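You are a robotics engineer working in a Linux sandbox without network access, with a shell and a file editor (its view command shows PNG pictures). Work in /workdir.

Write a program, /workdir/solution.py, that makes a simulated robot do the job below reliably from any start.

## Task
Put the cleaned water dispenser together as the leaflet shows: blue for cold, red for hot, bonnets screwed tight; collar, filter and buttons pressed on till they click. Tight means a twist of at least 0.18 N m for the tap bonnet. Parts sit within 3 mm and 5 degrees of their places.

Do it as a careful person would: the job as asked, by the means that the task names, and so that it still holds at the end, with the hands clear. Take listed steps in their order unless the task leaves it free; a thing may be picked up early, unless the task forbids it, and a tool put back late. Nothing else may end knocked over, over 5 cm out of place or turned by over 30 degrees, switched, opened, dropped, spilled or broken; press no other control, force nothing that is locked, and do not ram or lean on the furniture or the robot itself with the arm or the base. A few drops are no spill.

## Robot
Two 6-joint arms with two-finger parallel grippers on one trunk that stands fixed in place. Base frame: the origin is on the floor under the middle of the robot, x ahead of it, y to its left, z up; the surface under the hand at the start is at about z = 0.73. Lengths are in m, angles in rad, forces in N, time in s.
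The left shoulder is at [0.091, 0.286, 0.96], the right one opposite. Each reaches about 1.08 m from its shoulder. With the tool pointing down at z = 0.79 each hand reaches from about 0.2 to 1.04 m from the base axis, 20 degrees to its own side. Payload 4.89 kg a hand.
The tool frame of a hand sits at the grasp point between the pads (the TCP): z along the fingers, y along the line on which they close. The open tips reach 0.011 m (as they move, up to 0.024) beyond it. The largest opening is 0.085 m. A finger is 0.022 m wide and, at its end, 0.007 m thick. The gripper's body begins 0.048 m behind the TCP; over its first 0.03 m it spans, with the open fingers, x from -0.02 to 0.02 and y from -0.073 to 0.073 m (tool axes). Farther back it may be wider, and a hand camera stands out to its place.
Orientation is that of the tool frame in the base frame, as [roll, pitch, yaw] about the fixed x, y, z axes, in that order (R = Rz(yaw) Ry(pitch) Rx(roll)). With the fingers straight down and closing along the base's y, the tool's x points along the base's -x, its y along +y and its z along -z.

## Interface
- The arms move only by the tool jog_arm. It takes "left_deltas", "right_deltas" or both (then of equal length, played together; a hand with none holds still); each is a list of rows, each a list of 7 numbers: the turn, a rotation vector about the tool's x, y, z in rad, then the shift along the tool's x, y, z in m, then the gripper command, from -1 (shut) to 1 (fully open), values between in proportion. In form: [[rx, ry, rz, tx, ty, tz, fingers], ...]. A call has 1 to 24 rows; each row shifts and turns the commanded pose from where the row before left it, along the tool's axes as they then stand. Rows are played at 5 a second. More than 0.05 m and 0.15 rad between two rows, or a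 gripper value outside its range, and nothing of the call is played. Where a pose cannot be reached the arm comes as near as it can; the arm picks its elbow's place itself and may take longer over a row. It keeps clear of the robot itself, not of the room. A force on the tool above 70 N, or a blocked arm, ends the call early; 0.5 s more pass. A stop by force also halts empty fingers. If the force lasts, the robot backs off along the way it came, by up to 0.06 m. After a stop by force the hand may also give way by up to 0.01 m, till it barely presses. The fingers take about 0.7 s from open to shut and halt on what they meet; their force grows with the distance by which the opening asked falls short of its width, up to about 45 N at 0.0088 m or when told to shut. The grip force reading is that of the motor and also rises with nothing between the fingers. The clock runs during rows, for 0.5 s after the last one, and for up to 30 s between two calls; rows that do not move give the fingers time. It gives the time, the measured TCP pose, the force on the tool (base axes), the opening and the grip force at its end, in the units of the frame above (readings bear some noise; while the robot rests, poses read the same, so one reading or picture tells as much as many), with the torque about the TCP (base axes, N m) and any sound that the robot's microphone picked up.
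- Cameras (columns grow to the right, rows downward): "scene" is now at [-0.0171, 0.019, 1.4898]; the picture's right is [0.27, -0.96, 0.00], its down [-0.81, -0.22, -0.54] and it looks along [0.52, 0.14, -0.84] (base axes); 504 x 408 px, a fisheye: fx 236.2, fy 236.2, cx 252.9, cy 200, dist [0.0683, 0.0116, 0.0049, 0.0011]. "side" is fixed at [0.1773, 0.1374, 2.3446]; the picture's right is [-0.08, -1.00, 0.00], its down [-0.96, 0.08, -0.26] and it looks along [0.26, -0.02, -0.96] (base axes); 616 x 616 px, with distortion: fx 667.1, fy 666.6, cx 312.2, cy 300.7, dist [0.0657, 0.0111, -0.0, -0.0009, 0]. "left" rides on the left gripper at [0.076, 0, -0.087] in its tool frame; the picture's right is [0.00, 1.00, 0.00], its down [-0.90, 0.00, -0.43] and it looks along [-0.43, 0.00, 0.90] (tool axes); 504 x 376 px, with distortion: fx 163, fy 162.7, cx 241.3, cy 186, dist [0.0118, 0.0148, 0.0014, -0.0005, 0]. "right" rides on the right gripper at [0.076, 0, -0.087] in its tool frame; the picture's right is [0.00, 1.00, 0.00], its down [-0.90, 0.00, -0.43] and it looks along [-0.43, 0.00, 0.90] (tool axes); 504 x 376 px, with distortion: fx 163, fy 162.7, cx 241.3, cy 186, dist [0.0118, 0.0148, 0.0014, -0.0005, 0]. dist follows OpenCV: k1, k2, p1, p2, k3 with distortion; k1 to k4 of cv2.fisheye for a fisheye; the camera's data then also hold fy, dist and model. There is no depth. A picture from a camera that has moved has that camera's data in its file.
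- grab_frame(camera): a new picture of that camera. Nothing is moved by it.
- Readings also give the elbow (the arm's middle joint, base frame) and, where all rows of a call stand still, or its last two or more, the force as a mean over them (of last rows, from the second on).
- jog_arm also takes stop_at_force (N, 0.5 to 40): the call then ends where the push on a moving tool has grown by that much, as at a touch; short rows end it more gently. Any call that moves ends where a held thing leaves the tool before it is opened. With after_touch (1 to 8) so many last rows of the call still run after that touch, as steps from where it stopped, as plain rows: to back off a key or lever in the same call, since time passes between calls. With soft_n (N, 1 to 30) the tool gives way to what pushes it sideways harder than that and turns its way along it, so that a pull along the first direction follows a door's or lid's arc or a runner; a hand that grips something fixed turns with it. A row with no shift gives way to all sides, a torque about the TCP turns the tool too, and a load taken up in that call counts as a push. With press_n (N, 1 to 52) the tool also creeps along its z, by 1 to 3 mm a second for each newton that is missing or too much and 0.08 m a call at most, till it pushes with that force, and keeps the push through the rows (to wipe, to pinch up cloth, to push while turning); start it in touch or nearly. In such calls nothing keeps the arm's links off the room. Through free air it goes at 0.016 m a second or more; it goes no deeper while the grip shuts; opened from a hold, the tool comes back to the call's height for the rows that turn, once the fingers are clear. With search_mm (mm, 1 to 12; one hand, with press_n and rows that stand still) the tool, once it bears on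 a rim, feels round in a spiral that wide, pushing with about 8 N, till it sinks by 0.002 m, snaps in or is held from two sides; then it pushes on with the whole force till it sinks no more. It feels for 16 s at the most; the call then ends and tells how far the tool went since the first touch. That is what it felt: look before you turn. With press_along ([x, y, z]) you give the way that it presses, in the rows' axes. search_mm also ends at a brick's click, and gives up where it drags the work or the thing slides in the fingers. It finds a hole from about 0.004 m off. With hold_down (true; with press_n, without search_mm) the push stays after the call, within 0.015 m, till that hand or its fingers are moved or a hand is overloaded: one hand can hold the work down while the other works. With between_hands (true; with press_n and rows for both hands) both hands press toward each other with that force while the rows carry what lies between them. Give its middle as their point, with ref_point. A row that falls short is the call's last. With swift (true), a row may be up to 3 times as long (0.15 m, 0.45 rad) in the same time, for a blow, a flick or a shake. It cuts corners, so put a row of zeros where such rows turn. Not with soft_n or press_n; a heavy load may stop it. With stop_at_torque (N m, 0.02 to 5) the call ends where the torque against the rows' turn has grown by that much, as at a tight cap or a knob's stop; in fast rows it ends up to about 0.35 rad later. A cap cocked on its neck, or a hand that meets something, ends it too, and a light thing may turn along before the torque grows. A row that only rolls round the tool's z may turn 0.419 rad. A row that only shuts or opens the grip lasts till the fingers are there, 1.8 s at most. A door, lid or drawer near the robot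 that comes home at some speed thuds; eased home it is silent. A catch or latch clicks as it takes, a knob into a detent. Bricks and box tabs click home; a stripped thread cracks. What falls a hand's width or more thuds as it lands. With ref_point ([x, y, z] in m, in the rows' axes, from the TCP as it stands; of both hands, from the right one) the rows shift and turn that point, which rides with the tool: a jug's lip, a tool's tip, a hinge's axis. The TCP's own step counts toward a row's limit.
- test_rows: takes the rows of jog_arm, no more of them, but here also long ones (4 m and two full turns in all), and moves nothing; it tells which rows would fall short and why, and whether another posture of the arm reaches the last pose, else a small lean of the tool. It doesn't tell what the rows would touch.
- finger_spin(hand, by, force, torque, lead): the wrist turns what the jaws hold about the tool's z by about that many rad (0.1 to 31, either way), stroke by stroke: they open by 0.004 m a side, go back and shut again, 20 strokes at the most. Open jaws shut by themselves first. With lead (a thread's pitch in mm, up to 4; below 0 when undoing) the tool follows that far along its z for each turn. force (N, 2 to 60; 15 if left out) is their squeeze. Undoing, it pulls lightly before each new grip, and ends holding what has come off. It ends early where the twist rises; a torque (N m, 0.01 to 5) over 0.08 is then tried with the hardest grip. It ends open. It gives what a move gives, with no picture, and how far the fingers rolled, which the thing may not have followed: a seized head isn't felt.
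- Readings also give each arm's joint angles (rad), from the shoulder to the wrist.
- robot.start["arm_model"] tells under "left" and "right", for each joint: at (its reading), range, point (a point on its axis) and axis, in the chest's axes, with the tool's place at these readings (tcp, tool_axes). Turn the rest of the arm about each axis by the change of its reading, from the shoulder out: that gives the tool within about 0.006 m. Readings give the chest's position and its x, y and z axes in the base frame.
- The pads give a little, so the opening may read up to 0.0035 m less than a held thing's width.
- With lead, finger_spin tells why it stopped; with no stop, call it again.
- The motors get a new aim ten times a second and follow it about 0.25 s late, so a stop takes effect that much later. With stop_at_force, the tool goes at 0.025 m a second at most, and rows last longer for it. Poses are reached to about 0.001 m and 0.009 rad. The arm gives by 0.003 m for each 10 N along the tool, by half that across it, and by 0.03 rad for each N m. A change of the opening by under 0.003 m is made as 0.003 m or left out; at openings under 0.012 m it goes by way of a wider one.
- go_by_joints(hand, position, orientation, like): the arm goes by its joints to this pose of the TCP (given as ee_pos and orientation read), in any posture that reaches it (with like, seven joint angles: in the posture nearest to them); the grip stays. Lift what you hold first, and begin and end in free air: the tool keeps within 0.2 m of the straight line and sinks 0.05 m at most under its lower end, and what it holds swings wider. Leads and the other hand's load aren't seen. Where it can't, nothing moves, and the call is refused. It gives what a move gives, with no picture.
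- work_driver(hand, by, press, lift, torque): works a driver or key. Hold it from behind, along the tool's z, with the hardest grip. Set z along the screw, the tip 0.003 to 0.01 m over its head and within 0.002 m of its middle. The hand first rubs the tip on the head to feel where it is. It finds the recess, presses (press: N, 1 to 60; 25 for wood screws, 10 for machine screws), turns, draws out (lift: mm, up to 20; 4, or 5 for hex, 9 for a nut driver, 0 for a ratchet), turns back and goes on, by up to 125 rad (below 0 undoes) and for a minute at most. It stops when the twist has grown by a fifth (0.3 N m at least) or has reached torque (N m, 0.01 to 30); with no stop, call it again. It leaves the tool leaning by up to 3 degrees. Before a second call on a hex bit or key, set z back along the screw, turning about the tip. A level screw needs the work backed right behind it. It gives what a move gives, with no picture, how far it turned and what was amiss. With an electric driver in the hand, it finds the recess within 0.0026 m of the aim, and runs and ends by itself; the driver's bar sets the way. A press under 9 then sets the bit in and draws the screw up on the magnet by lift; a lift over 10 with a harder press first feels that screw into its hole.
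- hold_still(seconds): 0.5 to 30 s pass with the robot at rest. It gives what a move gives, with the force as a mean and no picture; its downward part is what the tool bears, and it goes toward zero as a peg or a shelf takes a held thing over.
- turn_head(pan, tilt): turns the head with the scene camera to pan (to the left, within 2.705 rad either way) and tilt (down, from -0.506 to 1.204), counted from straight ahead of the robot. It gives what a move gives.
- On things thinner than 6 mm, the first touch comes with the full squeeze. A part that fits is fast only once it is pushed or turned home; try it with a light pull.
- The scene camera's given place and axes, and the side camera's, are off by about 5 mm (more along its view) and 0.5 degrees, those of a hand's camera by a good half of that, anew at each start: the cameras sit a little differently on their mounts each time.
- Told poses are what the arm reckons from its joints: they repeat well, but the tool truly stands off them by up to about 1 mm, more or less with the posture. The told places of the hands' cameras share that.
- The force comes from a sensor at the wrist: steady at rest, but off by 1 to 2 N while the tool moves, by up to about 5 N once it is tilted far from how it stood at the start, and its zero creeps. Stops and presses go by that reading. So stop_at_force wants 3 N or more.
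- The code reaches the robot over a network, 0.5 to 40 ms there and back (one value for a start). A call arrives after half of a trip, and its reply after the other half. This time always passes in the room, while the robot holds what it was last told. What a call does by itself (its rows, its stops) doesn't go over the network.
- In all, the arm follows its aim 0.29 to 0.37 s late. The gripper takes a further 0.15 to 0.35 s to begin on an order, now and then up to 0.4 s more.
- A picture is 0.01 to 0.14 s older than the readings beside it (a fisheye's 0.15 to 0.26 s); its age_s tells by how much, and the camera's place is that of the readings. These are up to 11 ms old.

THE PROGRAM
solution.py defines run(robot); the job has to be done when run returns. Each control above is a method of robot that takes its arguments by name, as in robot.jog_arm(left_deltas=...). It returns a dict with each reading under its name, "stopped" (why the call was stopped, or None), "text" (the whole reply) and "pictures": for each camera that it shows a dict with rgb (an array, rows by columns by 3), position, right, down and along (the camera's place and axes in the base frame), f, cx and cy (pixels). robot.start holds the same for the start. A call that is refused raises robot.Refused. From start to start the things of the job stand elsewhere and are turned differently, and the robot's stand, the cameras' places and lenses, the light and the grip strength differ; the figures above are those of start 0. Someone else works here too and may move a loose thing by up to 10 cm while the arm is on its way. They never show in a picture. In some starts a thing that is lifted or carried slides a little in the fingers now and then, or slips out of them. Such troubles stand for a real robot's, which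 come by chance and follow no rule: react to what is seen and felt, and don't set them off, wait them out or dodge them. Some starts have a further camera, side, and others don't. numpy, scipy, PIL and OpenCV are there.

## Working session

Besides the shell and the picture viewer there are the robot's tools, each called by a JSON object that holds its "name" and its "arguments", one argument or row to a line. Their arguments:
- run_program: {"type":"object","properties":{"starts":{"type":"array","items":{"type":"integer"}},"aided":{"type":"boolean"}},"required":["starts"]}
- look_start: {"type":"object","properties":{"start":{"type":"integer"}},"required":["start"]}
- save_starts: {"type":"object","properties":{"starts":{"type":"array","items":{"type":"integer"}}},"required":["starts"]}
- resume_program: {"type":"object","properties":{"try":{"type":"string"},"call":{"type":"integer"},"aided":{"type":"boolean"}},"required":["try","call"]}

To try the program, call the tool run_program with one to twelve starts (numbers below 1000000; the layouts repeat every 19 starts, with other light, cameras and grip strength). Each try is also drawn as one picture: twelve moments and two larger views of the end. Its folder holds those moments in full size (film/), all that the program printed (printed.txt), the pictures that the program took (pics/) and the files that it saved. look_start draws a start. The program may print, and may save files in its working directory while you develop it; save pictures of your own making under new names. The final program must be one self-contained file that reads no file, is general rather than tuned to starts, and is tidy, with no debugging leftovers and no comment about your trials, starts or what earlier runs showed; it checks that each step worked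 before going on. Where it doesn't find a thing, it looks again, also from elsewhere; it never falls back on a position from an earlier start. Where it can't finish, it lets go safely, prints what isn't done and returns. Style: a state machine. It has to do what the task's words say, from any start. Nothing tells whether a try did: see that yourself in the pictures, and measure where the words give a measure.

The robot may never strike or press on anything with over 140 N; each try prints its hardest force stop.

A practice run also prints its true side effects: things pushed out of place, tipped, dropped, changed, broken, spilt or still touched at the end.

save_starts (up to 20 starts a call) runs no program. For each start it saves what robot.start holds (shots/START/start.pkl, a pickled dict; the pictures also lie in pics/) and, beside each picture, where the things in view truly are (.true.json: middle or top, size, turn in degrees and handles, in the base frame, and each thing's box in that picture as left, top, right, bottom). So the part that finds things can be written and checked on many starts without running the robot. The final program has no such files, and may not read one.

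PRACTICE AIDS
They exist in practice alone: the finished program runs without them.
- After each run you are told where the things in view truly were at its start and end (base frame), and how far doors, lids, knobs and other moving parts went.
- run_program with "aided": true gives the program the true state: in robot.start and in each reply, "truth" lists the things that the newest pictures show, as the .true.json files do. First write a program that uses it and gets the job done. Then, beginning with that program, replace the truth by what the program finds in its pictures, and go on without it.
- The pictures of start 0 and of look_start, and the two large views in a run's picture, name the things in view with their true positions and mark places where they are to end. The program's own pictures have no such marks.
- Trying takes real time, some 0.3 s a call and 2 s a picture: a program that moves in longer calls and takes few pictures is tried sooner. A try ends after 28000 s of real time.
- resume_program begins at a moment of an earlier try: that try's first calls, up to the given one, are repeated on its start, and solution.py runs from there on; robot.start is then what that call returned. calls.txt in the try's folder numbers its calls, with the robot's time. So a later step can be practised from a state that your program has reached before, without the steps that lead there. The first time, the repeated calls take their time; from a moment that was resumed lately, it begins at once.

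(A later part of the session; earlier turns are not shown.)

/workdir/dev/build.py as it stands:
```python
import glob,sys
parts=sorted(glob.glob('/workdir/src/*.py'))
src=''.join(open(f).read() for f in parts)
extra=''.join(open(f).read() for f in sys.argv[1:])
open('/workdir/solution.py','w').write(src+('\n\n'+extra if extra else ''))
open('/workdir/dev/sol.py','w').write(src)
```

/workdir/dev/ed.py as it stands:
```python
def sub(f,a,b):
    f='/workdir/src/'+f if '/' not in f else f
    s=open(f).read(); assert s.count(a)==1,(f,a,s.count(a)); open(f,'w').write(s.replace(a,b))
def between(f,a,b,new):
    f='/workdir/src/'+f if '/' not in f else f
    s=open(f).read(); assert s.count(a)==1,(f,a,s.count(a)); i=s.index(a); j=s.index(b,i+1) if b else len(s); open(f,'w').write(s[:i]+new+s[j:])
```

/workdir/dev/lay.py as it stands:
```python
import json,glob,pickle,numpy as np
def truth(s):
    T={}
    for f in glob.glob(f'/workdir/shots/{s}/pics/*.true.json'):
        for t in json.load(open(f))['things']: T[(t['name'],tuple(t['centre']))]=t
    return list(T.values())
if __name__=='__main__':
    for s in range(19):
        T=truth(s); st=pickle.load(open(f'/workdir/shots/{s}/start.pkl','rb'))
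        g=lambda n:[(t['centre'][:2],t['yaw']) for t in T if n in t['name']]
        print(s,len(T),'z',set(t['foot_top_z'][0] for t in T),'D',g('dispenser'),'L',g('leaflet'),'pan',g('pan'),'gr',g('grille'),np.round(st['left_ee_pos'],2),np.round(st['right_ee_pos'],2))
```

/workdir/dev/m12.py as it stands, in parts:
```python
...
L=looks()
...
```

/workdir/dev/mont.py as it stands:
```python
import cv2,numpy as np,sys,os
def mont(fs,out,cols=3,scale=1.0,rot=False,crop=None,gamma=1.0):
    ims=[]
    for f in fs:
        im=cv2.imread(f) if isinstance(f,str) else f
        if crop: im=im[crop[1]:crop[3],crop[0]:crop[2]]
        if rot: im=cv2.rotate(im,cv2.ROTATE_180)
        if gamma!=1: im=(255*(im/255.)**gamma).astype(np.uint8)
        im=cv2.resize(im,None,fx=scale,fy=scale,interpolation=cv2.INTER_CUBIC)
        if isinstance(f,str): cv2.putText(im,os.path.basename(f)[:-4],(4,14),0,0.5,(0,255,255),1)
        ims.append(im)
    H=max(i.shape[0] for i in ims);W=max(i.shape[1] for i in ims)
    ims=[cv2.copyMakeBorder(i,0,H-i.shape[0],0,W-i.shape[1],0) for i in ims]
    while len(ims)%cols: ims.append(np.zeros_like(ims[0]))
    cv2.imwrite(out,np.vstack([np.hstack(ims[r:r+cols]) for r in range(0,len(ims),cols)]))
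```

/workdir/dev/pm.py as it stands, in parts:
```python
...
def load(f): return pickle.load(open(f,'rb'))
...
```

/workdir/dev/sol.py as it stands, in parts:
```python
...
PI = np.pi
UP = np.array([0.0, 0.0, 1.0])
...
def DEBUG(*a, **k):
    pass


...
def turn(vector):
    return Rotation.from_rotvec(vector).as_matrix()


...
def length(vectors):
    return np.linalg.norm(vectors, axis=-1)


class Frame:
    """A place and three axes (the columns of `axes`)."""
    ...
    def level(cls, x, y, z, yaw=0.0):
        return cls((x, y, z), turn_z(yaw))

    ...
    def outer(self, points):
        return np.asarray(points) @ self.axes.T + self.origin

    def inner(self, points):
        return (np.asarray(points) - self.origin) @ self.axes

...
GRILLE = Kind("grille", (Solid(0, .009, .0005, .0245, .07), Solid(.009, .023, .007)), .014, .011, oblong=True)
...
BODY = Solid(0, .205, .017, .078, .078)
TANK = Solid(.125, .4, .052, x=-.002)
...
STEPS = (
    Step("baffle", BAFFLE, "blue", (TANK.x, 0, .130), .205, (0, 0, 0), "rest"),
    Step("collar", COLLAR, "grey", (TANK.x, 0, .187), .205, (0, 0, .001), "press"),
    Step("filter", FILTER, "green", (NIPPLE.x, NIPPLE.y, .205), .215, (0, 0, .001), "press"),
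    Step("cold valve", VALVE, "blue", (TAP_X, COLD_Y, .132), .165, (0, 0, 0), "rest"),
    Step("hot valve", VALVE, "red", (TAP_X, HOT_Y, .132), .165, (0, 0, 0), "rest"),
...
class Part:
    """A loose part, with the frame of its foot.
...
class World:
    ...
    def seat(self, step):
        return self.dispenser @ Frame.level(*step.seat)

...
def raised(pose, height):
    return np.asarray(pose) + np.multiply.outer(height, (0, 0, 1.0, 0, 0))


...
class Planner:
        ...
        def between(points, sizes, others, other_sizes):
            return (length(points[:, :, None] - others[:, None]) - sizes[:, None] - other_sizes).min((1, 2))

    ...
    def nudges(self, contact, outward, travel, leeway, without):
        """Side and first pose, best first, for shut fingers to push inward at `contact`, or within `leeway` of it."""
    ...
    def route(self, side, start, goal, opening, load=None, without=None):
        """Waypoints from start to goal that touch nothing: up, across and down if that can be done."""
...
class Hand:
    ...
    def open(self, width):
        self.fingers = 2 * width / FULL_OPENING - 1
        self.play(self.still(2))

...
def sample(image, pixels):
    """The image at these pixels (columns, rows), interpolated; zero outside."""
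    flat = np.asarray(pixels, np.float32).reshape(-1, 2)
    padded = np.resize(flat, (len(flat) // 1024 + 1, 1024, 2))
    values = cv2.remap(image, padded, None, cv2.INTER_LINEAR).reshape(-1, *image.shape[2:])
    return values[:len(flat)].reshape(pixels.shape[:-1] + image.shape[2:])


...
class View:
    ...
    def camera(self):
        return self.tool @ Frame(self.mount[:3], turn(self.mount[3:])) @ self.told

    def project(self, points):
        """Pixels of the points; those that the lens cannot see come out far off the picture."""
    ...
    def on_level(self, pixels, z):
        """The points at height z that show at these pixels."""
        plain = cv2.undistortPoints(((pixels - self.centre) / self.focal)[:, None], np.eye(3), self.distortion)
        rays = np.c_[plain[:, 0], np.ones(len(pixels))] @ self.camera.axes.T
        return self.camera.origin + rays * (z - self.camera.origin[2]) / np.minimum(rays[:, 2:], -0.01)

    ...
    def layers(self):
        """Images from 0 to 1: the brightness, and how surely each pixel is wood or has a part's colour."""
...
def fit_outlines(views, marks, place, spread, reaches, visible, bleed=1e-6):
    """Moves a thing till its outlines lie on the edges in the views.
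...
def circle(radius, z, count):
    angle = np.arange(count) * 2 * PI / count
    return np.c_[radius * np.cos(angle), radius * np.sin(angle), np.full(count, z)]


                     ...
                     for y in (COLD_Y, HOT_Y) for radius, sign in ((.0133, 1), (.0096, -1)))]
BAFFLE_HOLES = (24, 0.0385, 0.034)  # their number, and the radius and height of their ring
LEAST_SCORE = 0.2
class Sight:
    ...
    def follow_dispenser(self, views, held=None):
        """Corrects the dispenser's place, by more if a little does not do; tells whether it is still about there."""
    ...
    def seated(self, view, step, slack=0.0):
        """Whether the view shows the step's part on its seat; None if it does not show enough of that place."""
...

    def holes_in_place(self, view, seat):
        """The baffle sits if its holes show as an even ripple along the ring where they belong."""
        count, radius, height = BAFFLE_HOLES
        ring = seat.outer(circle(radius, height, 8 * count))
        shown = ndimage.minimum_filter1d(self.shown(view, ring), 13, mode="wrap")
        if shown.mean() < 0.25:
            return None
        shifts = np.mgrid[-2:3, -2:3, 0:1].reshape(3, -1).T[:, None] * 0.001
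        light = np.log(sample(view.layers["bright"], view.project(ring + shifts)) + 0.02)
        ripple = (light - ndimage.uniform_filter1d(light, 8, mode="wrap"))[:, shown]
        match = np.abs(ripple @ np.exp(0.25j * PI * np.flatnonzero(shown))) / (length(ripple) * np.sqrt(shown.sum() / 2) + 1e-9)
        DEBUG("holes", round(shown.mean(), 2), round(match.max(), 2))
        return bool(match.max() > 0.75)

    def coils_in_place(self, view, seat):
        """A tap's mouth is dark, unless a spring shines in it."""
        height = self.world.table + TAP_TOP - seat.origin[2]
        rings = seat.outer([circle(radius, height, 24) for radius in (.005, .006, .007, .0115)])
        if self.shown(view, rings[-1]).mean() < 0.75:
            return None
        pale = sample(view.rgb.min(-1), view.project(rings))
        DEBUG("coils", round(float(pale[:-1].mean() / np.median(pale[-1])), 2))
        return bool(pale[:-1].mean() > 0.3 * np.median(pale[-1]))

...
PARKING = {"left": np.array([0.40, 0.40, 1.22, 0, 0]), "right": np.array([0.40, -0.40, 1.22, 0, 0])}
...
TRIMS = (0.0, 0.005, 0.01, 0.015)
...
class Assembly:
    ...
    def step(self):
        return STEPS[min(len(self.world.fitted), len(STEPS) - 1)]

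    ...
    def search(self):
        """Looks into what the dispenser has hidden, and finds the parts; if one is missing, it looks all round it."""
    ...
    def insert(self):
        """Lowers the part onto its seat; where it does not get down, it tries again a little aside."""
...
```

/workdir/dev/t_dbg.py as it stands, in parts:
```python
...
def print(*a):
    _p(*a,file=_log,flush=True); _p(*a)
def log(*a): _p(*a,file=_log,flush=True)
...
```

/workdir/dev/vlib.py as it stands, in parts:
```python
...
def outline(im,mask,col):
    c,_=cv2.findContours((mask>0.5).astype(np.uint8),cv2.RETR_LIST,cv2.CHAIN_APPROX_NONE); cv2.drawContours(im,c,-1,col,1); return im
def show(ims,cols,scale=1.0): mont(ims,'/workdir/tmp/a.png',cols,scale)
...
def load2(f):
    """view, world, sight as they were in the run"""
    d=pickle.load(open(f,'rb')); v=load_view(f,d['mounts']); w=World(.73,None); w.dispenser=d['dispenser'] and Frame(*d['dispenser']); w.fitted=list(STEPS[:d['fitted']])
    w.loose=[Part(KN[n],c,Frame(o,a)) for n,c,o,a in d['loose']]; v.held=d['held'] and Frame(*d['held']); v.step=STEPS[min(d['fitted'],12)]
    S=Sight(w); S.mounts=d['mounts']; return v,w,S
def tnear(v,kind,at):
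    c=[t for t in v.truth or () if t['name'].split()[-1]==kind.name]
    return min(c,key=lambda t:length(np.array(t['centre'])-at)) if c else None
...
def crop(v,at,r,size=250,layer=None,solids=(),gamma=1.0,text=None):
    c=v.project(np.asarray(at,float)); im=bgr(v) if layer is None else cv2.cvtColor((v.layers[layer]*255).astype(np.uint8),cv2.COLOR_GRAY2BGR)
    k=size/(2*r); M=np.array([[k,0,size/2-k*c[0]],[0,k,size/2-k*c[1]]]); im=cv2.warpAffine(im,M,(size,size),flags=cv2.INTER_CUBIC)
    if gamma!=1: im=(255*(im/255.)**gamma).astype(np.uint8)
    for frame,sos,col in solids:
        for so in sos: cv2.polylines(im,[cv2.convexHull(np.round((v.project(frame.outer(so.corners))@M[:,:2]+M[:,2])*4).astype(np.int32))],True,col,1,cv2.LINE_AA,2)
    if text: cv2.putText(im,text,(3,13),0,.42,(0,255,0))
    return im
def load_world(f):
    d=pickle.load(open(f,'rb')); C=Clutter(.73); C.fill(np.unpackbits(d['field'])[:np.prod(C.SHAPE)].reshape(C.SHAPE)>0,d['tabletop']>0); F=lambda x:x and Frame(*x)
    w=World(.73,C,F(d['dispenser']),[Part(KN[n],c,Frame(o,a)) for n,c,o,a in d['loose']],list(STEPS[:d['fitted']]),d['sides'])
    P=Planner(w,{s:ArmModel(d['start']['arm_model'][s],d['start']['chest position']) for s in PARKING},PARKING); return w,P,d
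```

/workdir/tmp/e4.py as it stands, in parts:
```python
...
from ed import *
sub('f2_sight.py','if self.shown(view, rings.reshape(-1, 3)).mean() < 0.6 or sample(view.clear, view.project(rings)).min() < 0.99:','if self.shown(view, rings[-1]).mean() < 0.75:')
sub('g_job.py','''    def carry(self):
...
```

View /workdir/tmp/a.png

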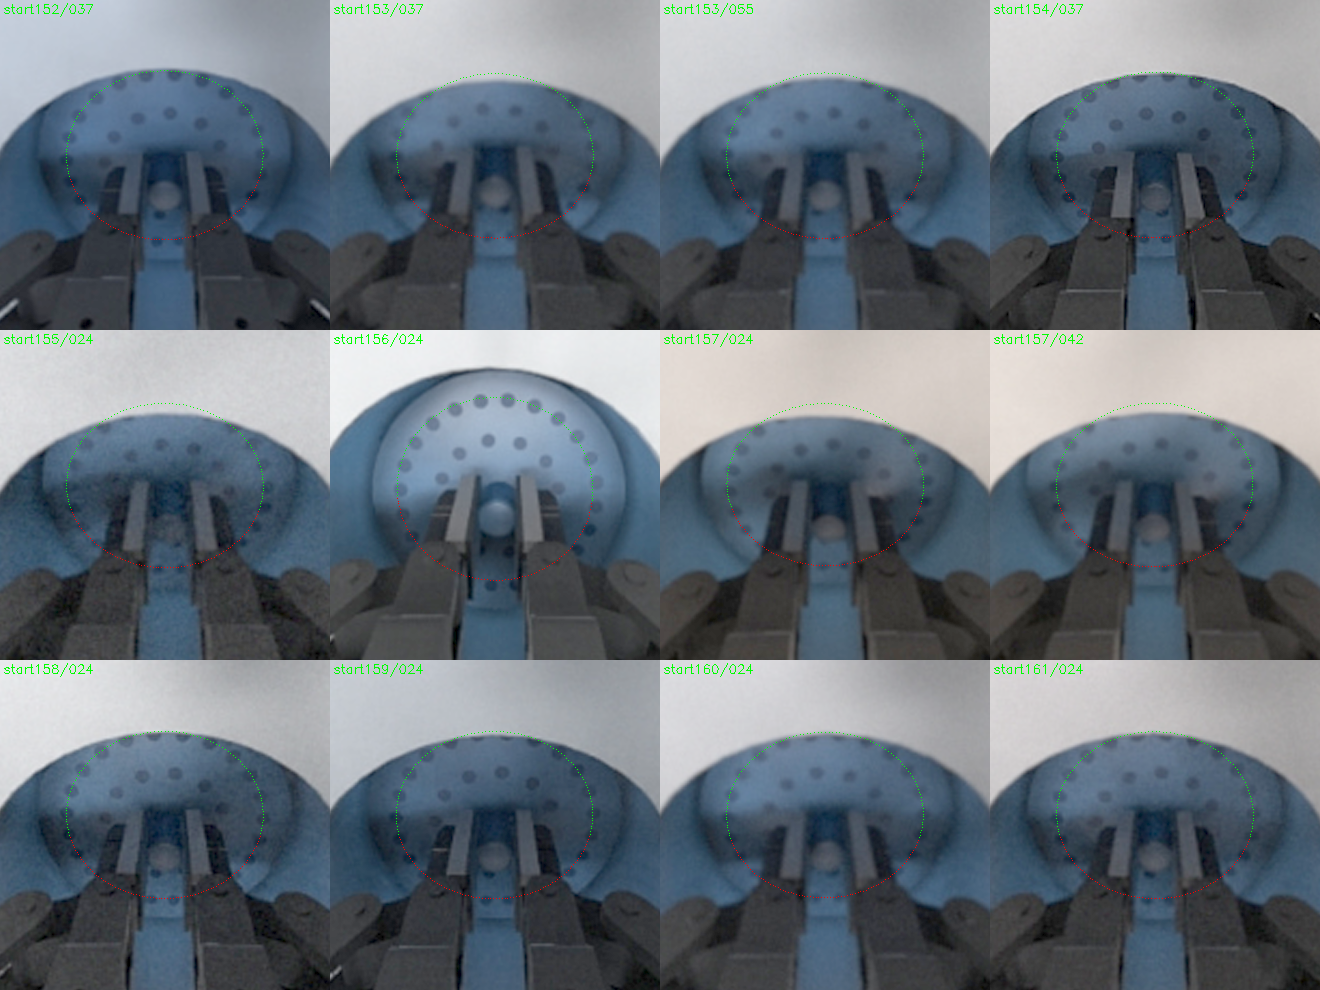

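```bash
cd /workdir/dev; export OMP_NUM_THREADS=1 OPENBLAS_NUM_THREADS=1; cat > /workdir/tmp/b4.py <<'E'
import sys; sys.path.insert(0,'/workdir/dev')
from vlib import *
def test(S,view,seat,RINGS):
    shifts = np.mgrid[-2:3, -2:3, 0:1].reshape(3, -1).T[:, None] * 0.001
    match=0; power=0; n=0; mouth=S.world.seat(STEPS[0])
    for count,radius in RINGS:
        ring = seat.outer(circle(radius, .034, 8 * count)); px=view.project(ring)
        shown=(length(mouth.inner(view.on_level(px,.73+BODY.z1))[:,:2])<TANK.radius-.003)&(sample(view.clear,px)>.99)
        shown = ndimage.minimum_filter1d(shown, 9, mode="wrap")
        light = np.log(sample(view.layers["bright"], view.project(ring + shifts)) + 0.02)
        ripple = (light - ndimage.uniform_filter1d(light, 8, mode="wrap"))[:, shown]
        match=match+np.abs(ripple @ np.exp(0.25j * PI * np.flatnonzero(shown))); power=power+np.sum(ripple**2,1); n+=shown.sum()
    return round(float((match/np.sqrt(power*n/2+1e-9)).max()),2),int(n)
fs=sorted(glob.glob('/workdir/runs/026_*/*_insert_baffle.pkl'))+sorted(glob.glob('/workdir/runs/025_*[2-4]/*_check_baffle.pkl'))
for f in fs:
    v,w,S=load2(f); s=w.seat(STEPS[0]); R=[(24,.0385),(12,.023)]
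    yax=s.axes.T@v.tool.axes[:,1]
    neg=[test(S,v,s@Frame((0,0,.045),turn(yax*np.radians(a)))@Frame.level(0,0,-.045),R)[0] for a in(-35,-20,-10,10,20,35)]
    print(f[18:38],[test(S,v,s,[(12,r)])[0] for r in(.021,.022,.023,.024,.025)],test(S,v,s,R[:1]),test(S,v,s,R),neg)
E
python /workdir/tmp/b4.py
```

```text
start152/037_insert_ [0.89, 0.95, 0.94, 0.93, 0.92] (0.95, 65) (0.94, 106) [0.44, 0.8, 0.89, 0.7, 0.52, 0.51]
start153/037_insert_ [0.95, 0.97, 0.97, 0.96, 0.94] (0.88, 46) (0.92, 84) [0.47, 0.62, 0.88, 0.72, 0.49, 0.29]
start153/055_insert_ [0.94, 0.96, 0.95, 0.93, 0.91] (0.94, 56) (0.94, 97) [0.41, 0.74, 0.89, 0.75, 0.53, 0.34]
start154/037_insert_ [0.89, 0.95, 0.94, 0.91, 0.86] (0.93, 59) (0.93, 99) [0.44, 0.75, 0.88, 0.74, 0.47, 0.4]
start155/024_insert_ [0.89, 0.91, 0.94, 0.95, 0.92] (0.92, 51) (0.92, 93) [0.55, 0.71, 0.85, 0.72, 0.52, 0.32]
start156/024_insert_ [0.93, 0.94, 0.94, 0.92, 0.89] (0.96, 103) (0.95, 139) [0.4, 0.9, 0.94, 0.83, 0.63, 0.54]
start157/024_insert_ [0.83, 0.92, 0.94, 0.9, 0.87] (0.96, 46) (0.94, 78) [0.6, 0.72, 0.84, 0.83, 0.59, 0.45]
start157/042_insert_ [0.92, 0.92, 0.92, 0.9, 0.79] (0.95, 51) (0.94, 90) [0.53, 0.73, 0.86, 0.75, 0.52, 0.32]
start158/024_insert_ [0.87, 0.93, 0.93, 0.92, 0.9] (0.91, 61) (0.91, 101) [0.47, 0.7, 0.85, 0.74, 0.47, 0.43]
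start159/024_insert_ [0.91, 0.95, 0.95, 0.93, 0.89] (0.9, 61) (0.92, 101) [0.42, 0.73, 0.85, 0.77, 0.5, 0.4]
start160/024_insert_ [0.9, 0.95, 0.96, 0.93, 0.9] (0.88, 60) (0.91, 100) [0.47, 0.73, 0.87, 0.72, 0.45, 0.31]
start161/024_insert_ [0.79, 0.91, 0.94, 0.95, 0.92] (0.93, 60) (0.93, 101) [0.39, 0.78, 0.87, 0.72, 0.48, 0.42]
start162/024_insert_ [0.87, 0.9, 0.93, 0.93, 0.89] (0.91, 56) (0.91, 97) [0.39, 0.72, 0.82, 0.73, 0.5, 0.28]
start163/024_insert_ [0.88, 0.93, 0.95, 0.95, 0.91] (0.93, 61) (0.93, 101) [0.37, 0.78, 0.86, 0.72, 0.45, 0.36]
start114/025_check_b [0.95, 0.96, 0.97, 0.96, 0.94] (0.97, 192) (0.97, 288) [0.53, 0.59, 0.88, 0.75, 0.48, 0.33]
start122/080_check_b [0.91, 0.94, 0.96, 0.94, 0.94] (0.98, 131) (0.97, 205) [0.51, 0.55, 0.92, 0.84, 0.56, 0.41]
start123/025_check_b [0.89, 0.92, 0.93, 0.91, 0.86] (0.94, 169) (0.94, 265) [0.5, 0.68, 0.85, 0.77, 0.51, 0.34]
start134/040_check_b [0.46, 0.53, 0.55, 0.54, 0.53] (0.51, 142) (0.5, 238) [0.94, 0.92, 0.56, 0.35, 0.3, 0.34]
start143/025_check_b [0.94, 0.96, 0.97, 0.96, 0.95] (0.97, 192) (0.97, 288) [0.52, 0.64, 0.89, 0.78, 0.44, 0.31]
```

```bash
cd /workdir/dev; export OMP_NUM_THREADS=1 OPENBLAS_NUM_THREADS=1; cat > /workdir/tmp/e5.py <<'E'
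import sys; sys.path.insert(0,'/workdir/dev')
from ed import *
between('f2_sight.py','    def holes_in_place(','    def coils_in_place(','''    def holes_in_place(self, view, seat):
        """The baffle sits if its holes show as an even ripple along the rings where they belong."""
        shifts = np.mgrid[-2:3, -2:3, 0:1].reshape(3, -1).T[:, None] * 0.001
        match, ripples = 0.0, []
        for count, radius, height in BAFFLE_HOLES:
            ring = seat.outer(circle(radius, height, 8 * count))
            mouth = seat.inner(view.on_level(view.project(ring), self.world.table + BODY.z1))
            shown = ndimage.minimum_filter1d(self.shown(view, ring) & (length(mouth[:, :2]) < TANK.radius - 0.003), 9, mode="wrap")
            light = np.log(sample(view.layers["bright"], view.project(ring + shifts)) + 0.02)
            ripples.append((light - ndimage.uniform_filter1d(light, 8, mode="wrap"))[:, shown])
            match += np.abs(ripples[-1] @ np.exp(0.25j * PI * np.flatnonzero(shown)))
        ripple = np.hstack(ripples)
        DEBUG("holes", ripple.shape[1], round(np.max(match / (length(ripple) * np.sqrt(ripple.shape[1] / 2) + 1e-9)), 2))
        return bool(np.any(match > 0.75 * length(ripple) * np.sqrt(ripple.shape[1] / 2))) if ripple.shape[1] >= 50 else None

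''')
sub('f2_sight.py','BAFFLE_HOLES = (24, 0.0385, 0.034)  # their number, and the radius and height of their ring','BAFFLE_HOLES = ((24, .0385, .034), (12, .023, .034))  # for each ring: the number of holes, its radius and its height')
E
python /workdir/tmp/e5.py; python build.py; cat > /workdir/tmp/g1.py <<'E'
import sys; sys.path.insert(0,'/workdir/dev')
import sol; L=[]; sol.DEBUG=lambda *a,**k: L.append(a[1:])
from vlib import *
for f in sorted(glob.glob('/workdir/runs/026_*/*_insert_baffle.pkl')+glob.glob('/workdir/runs/02[56]_*/*_check_baffle.pkl')):
    v,w,S=load2(f); print(S.seated(v,STEPS[0]),L[-1][0],float(L[-1][1]),end='; ')
ims=[]
for f in sorted(glob.glob('/workdir/runs/026_*/*_check_grille.pkl'))[:16]:
    v,w,S=load2(f); S.follow_dispenser([v]); s=w.seat(STEPS[12]); at=s.origin+.009*UP; ok=S.seated(v,STEPS[12]); t=tnear(v,GRILLE,at)
    r=length(v.project(at)-v.project(at+v.camera.axes[:,0]*.10))
    ims.append(crop(v,at,r,350,gamma=.7,text=f[18:30]+f" {ok} {L[-1][0][:2]} {L[-1][2]} z{t and t['centre'][2]}"))
show(ims,4)
E
python /workdir/tmp/g1.py
```

```text
True 288 0.97; True 231 0.96; True 205 0.97; True 265 0.94; True 263 0.96; False 238 0.5; True 288 0.95; True 245 0.96; True 264 0.96; True 288 0.97; True 261 0.95; True 279 0.94; True 106 0.94; True 259 0.96; True 84 0.92; True 97 0.94; True 288 0.95; True 99 0.93; True 288 0.97; True 93 0.92; True 288 0.97; True 139 0.95; True 214 0.96; True 78 0.94; True 90 0.94; True 275 0.97; True 101 0.91; True 264 0.97; True 101 0.92; True 261 0.96; True 100 0.91; True 288 0.95; True 101 0.93; True 263 0.97; True 97 0.91; True 288 0.98; True 101 0.93; True 262 0.95; 
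```

View /workdir/tmp/a.png

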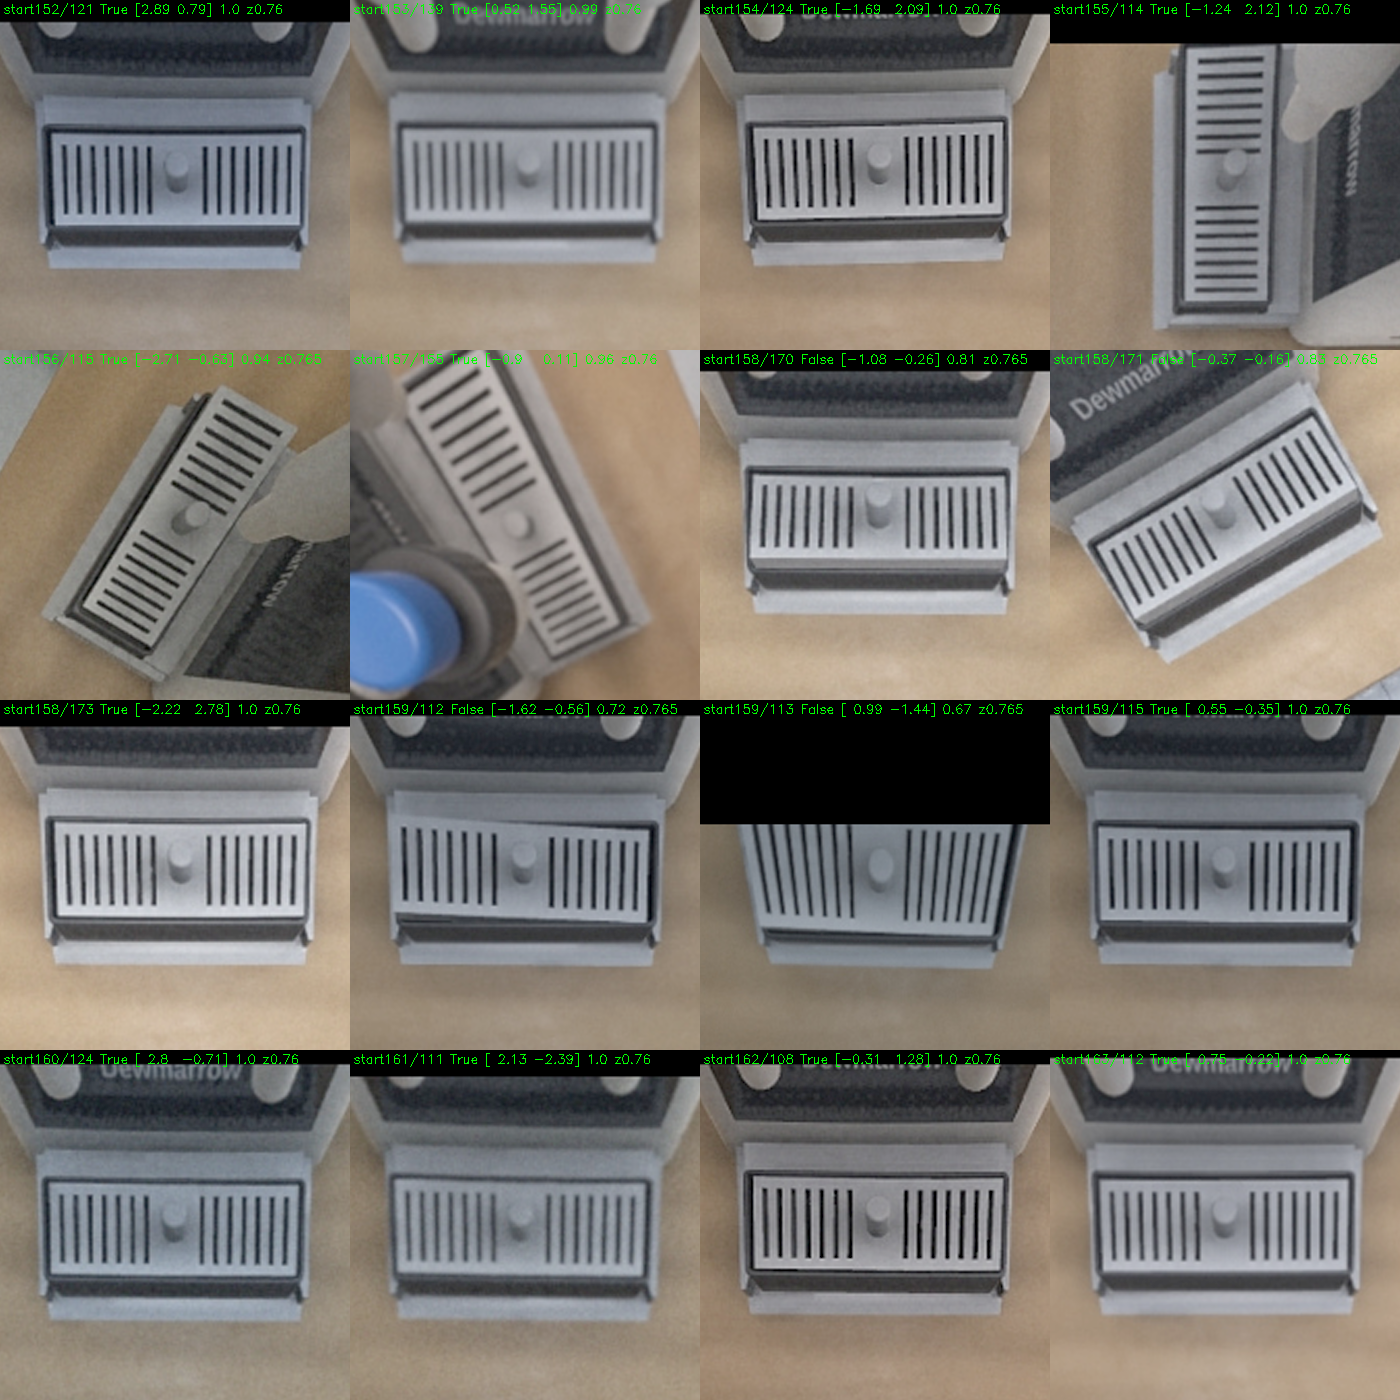

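```bash
cd /workdir/dev; export OMP_NUM_THREADS=1 OPENBLAS_NUM_THREADS=1; grep -H -E 'nudged|no route' ../logs/026*.txt | cut -c12-120; cat > /workdir/tmp/g2.py <<'E'
import sys; sys.path.insert(0,'/workdir/dev')
from vlib import *
for f in sorted(glob.glob('/workdir/runs/02[56]_*/*_check_grille.pkl')):
    v,w,S=load2(f); S.follow_dispenser([v]); seat=w.seat(STEPS[12]); t=tnear(v,GRILLE,seat.origin)
    solid=GRILLE.solids[0]; top=replace(solid,z0=solid.z1)
    frame, expected, share = fit_outlines([v], [(top,'bright',1)], lambda x: seat @ Frame.level(x[0], x[1], 0, x[2]), np.array([0.001, 0.001, 0.01]), (3, 2, 1.5), S.in_sight, bleed=0.3)
    pts,out=outline(v,frame,top); P=frame.outer(pts); keep=S.shown(v,P)&(sample(v.clear,v.project(P)+4*out)>.99)
    prof=sample(v.layers['bright'],v.project(P)[:,None]+np.arange(-3,3.1,.5)[:,None]*out[:,None])[keep]
    ratio=prof[:,6:].min(1)/prof[:,:6].max(1)
    print(f[14:30],t and t['centre'][2],expected,round(share,2),np.quantile(ratio,[.5,.9,.95,1]))
E
python /workdir/tmp/g2.py
```

```text
_start152.txt:   nudged (0, 1, 0) 0.0015 left False [ 40. -35.]
_start152.txt:   nudged (0, -1, 0) 0.0015 right False [-90. -40.]
_start152.txt:   nudged (1, 0, 0) 0.005 left False [ 40. -45.]
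_start153.txt:   nudged (0, 1, 0) 0.0015 left False [ 70. -35.]
_start153.txt:   nudged (0, -1, 0) 0.0015 right False [-70. -35.]
_start153.txt:   nudged (1, 0, 0) 0.005 left False [ 40. -45.]
_start154.txt:   nudged (0, 1, 0) 0.0015 left False [-80.  55.]
_start154.txt:   nudged (0, -1, 0) 0.0015 right False [-90. -40.]
_start154.txt:   nudged (1, 0, 0) 0.005 left False [ 50. -45.]
_start155.txt:   nudged (0, 1, 0) 0.0015 left False [-90. -40.]
_start155.txt:   nudged (0, -1, 0) 0.0015 right False [ 80. -40.]
_start155.txt:   nudged (1, 0, 0) 0.005 left False [90. 65.]
_start156.txt:   nudged (0, 1, 0) 0.0015 left False [-80. -40.]
_start156.txt:   nudged (1, 0, 0) 0.005 left False [100.  65.]
_start157.txt:   nudged (0, 1, 0) 0.0015 left False [-90. -40.]
_start157.txt:   nudged (0, -1, 0) 0.0015 right False [110. -35.]
_start157.txt:   nudged (1, 0, 0) 0.005 right False [ 90. -45.]
_start158.txt:   nudged (0, 1, 0) 0.0015 right False [-70.  60.]
_start158.txt:   nudged (0, -1, 0) 0.0015 right False [-30. -35.]
_start158.txt:   nudged (1, 0, 0) 0.005 right True [-40. -45.]
_start158.txt:   nudged (0, 1, 0) 0.0015 left False [ 70. -35.]
_start158.txt:   nudged (0, -1, 0) 0.0015 right False [-40. -35.]
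_start158.txt:   nudged (1, 0, 0) 0.005 right False [-40. -45.]
_start158.txt:   nudged (0, 1, 0) 0.004 left False [ 70. -35.]
_start158.txt:   nudged (0, -1, 0) 0.004 right False [-90. -40.]
_start158.txt:   nudged (1, 0, 0) 0.0075 right False [-40. -45.]
_start159.txt:   nudged (0, 1, 0) 0.0015 left False [ 70. -35.]
_start159.txt:   nudged (0, -1, 0) 0.0015 right False [-80. -40.]
_start159.txt:   nudged (1, 0, 0) 0.005 left False [ 30. -45.]
_start159.txt:   nudged (0, 1, 0) 0.004 left False [ 70. -35.]
_start159.txt:   nudged (0, -1, 0) 0.004 right False [-80. -40.]
_start159.txt:   nudged (1, 0, 0) 0.0075 left False [ 30. -45.]
_start160.txt:   nudged (0, 1, 0) 0.0015 left False [ 30. -35.]
_start160.txt:   nudged (0, -1, 0) 0.0015 right False [-70. -35.]
_start160.txt:   nudged (1, 0, 0) 0.005 left True [ 40. -45.]
_start160.txt:   nudged (0, 1, 0) 0.0015 left False [ 40. -35.]
_start160.txt:   nudged (0, -1, 0) 0.0015 right False [-80. -40.]
_start160.txt:   nudged (1, 0, 0) 0.005 left False [ 40. -45.]
_start161.txt:   nudged (0, 1, 0) 0.0015 left False [ 30. -35.]
_start161.txt:   nudged (0, -1, 0) 0.0015 right True [-70. -35.]
_start161.txt:   nudged (1, 0, 0) 0.005 left True [ 40. -45.]
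_start161.txt:   nudged (0, 1, 0) 0.0015 left False [ 40. -35.]
_start161.txt:   nudged (0, -1, 0) 0.0015 right False [-80. -40.]
_start161.txt:   nudged (1, 0, 0) 0.005 left False [ 40. -45.]
_start162.txt:   nudged (0, 1, 0) 0.0015 left False [ 70. -35.]
_start162.txt:   nudged (0, -1, 0) 0.0015 right False [-90. -40.]
_start162.txt:   nudged (1, 0, 0) 0.005 right False [-30. -45.]
_start163.txt:   nudged (0, 1, 0) 0.0015 left False [ 40. -35.]
_start163.txt:   nudged (0, -1, 0) 0.0015 right False [-70. -35.]
_start163.txt:   nudged (1, 0, 0) 0.005 right False [-20. -40.]Traceback (most recent call last):
  File "/workdir/tmp/g2.py", line 7, in <module>
    pts,out=outline(v,frame,top); P=frame.outer(pts); keep=S.shown(v,P)&(sample(v.clear,v.project(P)+4*out)>.99)
            ~~~~~~~^^^^^^^^^^^^^
  File "/workdir/dev/vlib.py", line 17, in outline
    c,_=cv2.findContours((mask>0.5).astype(np.uint8),cv2.RETR_LIST,cv2.CHAIN_APPROX_NONE); cv2.drawContours(im,c,-1,col,1); return im
                          ^^^^^^^^
TypeError: '>' not supported between instances of 'Frame' and 'float'
```

```bash
cd /workdir/dev; export OMP_NUM_THREADS=1 OPENBLAS_NUM_THREADS=1; sed -i 's/pts,out=outline/import sol; pts,out=sol.outline/' ../tmp/g2.py; python /workdir/tmp/g2.py; cat > /workdir/tmp/g3.py <<'E'
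import sys; sys.path.insert(0,'/workdir/dev')
from vlib import *
w,P,d=load_world(sorted(glob.glob('/workdir/runs/026_start156/world*search.pk'))[-1]); w.fitted=list(STEPS[:12]); step=STEPS[12]; seat=w.seat(step); part=Part(GRILLE,'grey',seat); w.loose=[part]
plate=step.kind.solids[0]
for trim in TRIMS:
  w.clutter.trim=trim
  for way in ((0,1,0),(0,-1,0),(1,0,0)):
    beyond=.0015
    outward, travel = seat.axes @ way, np.dot(way, step.short) + 0.008 + beyond
    edge, breadth = np.array([plate.dx, plate.dy])[::1 if way[0] else -1] + plate.radius
    contact = seat.outer(step.short[0] * np.array([1, 0, 0]) + (edge + 0.008) * np.array(way) + (step.meet + 0.003 - step.seat[2]) * UP)
    o=P.nudges(contact,outward,travel,.3*breadth,part)
    print(trim,way,len(o),[(s,np.degrees(p[3:]).round(),bool(P.route(s,PARKING[s],raised(p,.02),0.0))) for s,p in o[:4]])
h=(w.clutter.field<0).sum(2); im=cv2.applyColorMap(np.clip(h*9,0,255).astype(np.uint8),cv2.COLORMAP_JET); im[w.clutter.tabletop==0]//=2
im=cv2.resize(im[::-1,::-1],None,fx=3,fy=3,interpolation=cv2.INTER_NEAREST); show([im],1)
last=None
for f in sorted(glob.glob('/workdir/runs/026_start156/*.pkl')):
    d=pickle.load(open(f,'rb')); t=[t['centre'] for t in d['truth'] or () if 'leaflet' in t['name']]
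    if t: print(os.path.basename(f)[:-4],t[0],end='; ')
E
python /workdir/tmp/g3.py
```

```text
025_start114/260 0.76 109 1.0 [0.22 0.25 0.27 0.38]
025_start118/135 0.76 107 1.0 [0.41 0.5  0.52 0.55]
025_start123/175 0.76 109 1.0 [0.33 0.44 0.46 0.52]
025_start134/179 0.76 107 1.0 [0.41 0.47 0.48 0.52]
025_start135/150 0.76 110 1.0 [0.26 0.45 0.48 0.67]
025_start140/233 0.76 109 1.0 [0.27 0.42 0.45 0.47]
025_start143/196 0.76 109 1.0 [0.36 0.44 0.45 0.58]
025_start147/238 0.76 106 1.0 [0.36 0.44 0.45 0.52]
026_start152/121 0.76 108 1.0 [0.28 0.46 0.49 0.61]
026_start153/139 0.76 105 0.99 [0.37 0.47 0.48 0.53]
026_start154/124 0.76 108 1.0 [0.35 0.4  0.4  0.52]
026_start155/114 0.76 98 1.0 [0.36 0.42 0.43 0.44]
026_start156/115 0.765 109 0.94 [0.25 0.68 0.74 0.97]
026_start157/155 0.76 100 0.96 [0.36 0.59 0.64 0.91]
026_start158/170 0.765 107 0.81 [0.46 0.87 0.98 1.21]
026_start158/171 0.765 108 0.83 [0.45 0.72 1.01 1.23]
026_start158/173 0.76 109 1.0 [0.38 0.47 0.5  0.6 ]
026_start159/112 0.765 108 0.72 [0.35 1.16 1.18 1.25]
026_start159/113 0.765 91 0.67 [0.44 1.1  1.11 1.17]
026_start159/115 0.76 107 1.0 [0.29 0.44 0.46 0.47]
026_start160/124 0.76 107 1.0 [0.36 0.44 0.45 0.48]
026_start161/111 0.76 109 1.0 [0.41 0.49 0.5  0.53]
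026_start162/108 0.76 109 1.0 [0.33 0.37 0.38 0.44]
026_start163/112 0.76 106 1.0 [0.3  0.36 0.37 0.54]
0.0 (0, 1, 0) 10 [('left', array([-80., -40.]), True), ('left', array([-90., -40.]), True), ('left', array([-80., -40.]), True), ('left', array([-80., -35.]), True)]
0.0 (0, -1, 0) 0 []
0.0 (1, 0, 0) 1 [('left', array([100.,  65.]), True)]
0.005 (0, 1, 0) 10 [('left', array([-80., -40.]), True), ('left', array([-90., -40.]), True), ('left', array([-80., -40.]), True), ('left', array([-80., -35.]), True)]
0.005 (0, -1, 0) 0 []
0.005 (1, 0, 0) 1 [('left', array([100.,  65.]), True)]
0.01 (0, 1, 0) 10 [('left', array([-80., -40.]), True), ('left', array([-90., -40.]), True), ('left', array([-80., -40.]), True), ('left', array([-80., -35.]), True)]
0.01 (0, -1, 0) 0 []
0.01 (1, 0, 0) 1 [('left', array([100.,  65.]), True)]
0.015 (0, 1, 0) 10 [('left', array([-80., -40.]), True), ('left', array([-90., -40.]), True), ('left', array([-80., -40.]), True), ('left', array([-80., -35.]), True)]
0.015 (0, -1, 0) 3 [('right', array([ 70., -45.]), True), ('right', array([-110.,   45.]), True), ('right', array([ 70., -40.]), True)]
0.015 (1, 0, 0) 1 [('left', array([100.,  65.]), True)]
001_survey_baffle [0.484, -0.243, 0.863]; 002_survey_baffle [0.484, -0.243, 0.863]; 003_survey_baffle [0.484, -0.243, 0.863]; 004_survey_baffle [0.484, -0.243, 0.863]; 005_survey_baffle [0.484, -0.243, 0.863]; 006_survey_baffle [0.484, -0.243, 0.863]; 007_survey_baffle [0.484, -0.243, 0.863]; 008_survey_baffle [0.484, -0.243, 0.863]; 010_survey_baffle [0.484, -0.243, 0.863]; 011_survey_baffle [0.484, -0.243, 0.863]; 012_survey_baffle [0.484, -0.243, 0.863]; 016_calibrate_baffle [0.484, -0.243, 0.863]; 017_calibrate_baffle [0.484, -0.243, 0.863]; 018_calibrate_baffle [0.484, -0.243, 0.863]; 019_inspect_baffle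 [0.484, -0.243, 0.863]; 020_grasp_baffle [0.484, -0.243, 0.863]; 021_held_baffle [0.484, -0.243, 0.863]; 027_inspect_collar [0.484, -0.243, 0.863]; 028_grasp_collar [0.484, -0.243, 0.863]; 029_held_collar [0.484, -0.243, 0.863]; 030_align_collar [0.484, -0.243, 0.863]; 031_aligned_collar [0.484, -0.243, 0.863]; 032_done_collar [0.484, -0.243, 0.863]; 033_check_collar [0.484, -0.243, 0.863]; 034_inspect_filter [0.484, -0.243, 0.863]; 035_grasp_filter [0.484, -0.243, 0.863]; 036_held_filter [0.484, -0.243, 0.863]; 037_align_filter [0.484, -0.243, 0.863]; 038_aligned_filter [0.484, -0.243, 0.863]; 039_done_filter [0.484, -0.243, 0.863]; 040_check_filter [0.484, -0.243, 0.863]; 041_check_filter [0.484, -0.243, 0.863]; 042_inspect_valve [0.484, -0.243, 0.863]; 043_grasp_valve [0.484, -0.243, 0.863]; 044_held_valve [0.484, -0.243, 0.863]; 045_align_valve [0.484, -0.243, 0.863]; 046_aligned_valve [0.484, -0.243, 0.863]; 047_done_valve [0.484, -0.243, 0.863]; 048_check_valve [0.484, -0.243, 0.863]; 049_inspect_valve [0.484, -0.243, 0.863]; 050_grasp_valve [0.484, -0.243, 0.863]; 051_held_valve [0.484, -0.243, 0.863]; 056_inspect_spring [0.484, -0.243, 0.863]; 057_grasp_spring [0.484, -0.243, 0.863]; 058_held_spring [0.484, -0.243, 0.863]; 059_align_spring [0.484, -0.243, 0.863]; 060_aligned_spring [0.484, -0.243, 0.863]; 061_done_spring [0.484, -0.243, 0.863]; 062_check_spring [0.484, -0.243, 0.863]; 066_inspect_spring [0.486, -0.245, 0.863]; 067_grasp_spring [0.486, -0.245, 0.863]; 068_held_spring [0.486, -0.245, 0.863]; 069_align_spring [0.486, -0.245, 0.863]; 070_aligned_spring [0.486, -0.245, 0.863]; 071_done_spring [0.486, -0.245, 0.863]; 072_check_spring [0.486, -0.245, 0.863]; 073_inspect_bonnet [0.486, -0.245, 0.863]; 074_grasp_bonnet [0.486, -0.245, 0.863]; 075_held_bonnet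 [0.486, -0.245, 0.863]; 076_align_bonnet [0.486, -0.245, 0.863]; 077_aligned_bonnet [0.486, -0.245, 0.863]; 078_done_bonnet [0.486, -0.245, 0.863]; 079_check_bonnet [0.486, -0.245, 0.863]; 080_inspect_bonnet [0.486, -0.245, 0.863]; 081_grasp_bonnet [0.486, -0.245, 0.863]; 082_held_bonnet [0.486, -0.245, 0.863]; 083_align_bonnet [0.486, -0.245, 0.863]; 084_aligned_bonnet [0.486, -0.245, 0.863]; 085_done_bonnet [0.486, -0.245, 0.863]; 086_check_bonnet [0.486, -0.245, 0.863]; 093_check_button [0.486, -0.245, 0.863]; 094_inspect_button [0.486, -0.245, 0.863]; 095_grasp_button [0.486, -0.245, 0.863]; 096_held_button [0.486, -0.245, 0.863]; 097_align_button [0.486, -0.245, 0.863]; 098_aligned_button [0.486, -0.245, 0.863]; 099_done_button [0.486, -0.245, 0.863]; 100_check_button [0.486, -0.245, 0.863]; 101_inspect_pan [0.486, -0.245, 0.863]; 102_grasp_pan [0.486, -0.245, 0.863]; 103_held_pan [0.486, -0.245, 0.863]; 104_inspect_pan [0.486, -0.245, 0.863]; 105_grasp_pan [0.486, -0.245, 0.863]; 106_held_pan [0.486, -0.245, 0.863]; 107_aligned_pan [0.486, -0.245, 0.863]; 108_done_pan [0.486, -0.245, 0.863]; 109_check_pan [0.486, -0.245, 0.863]; 110_inspect_grille [0.486, -0.245, 0.863]; 111_grasp_grille [0.486, -0.245, 0.863]; 112_held_grille [0.486, -0.245, 0.863]; 113_aligned_grille [0.486, -0.245, 0.863]; 114_done_grille [0.486, -0.245, 0.863]; 115_check_grille [0.486, -0.245, 0.863]; 
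```

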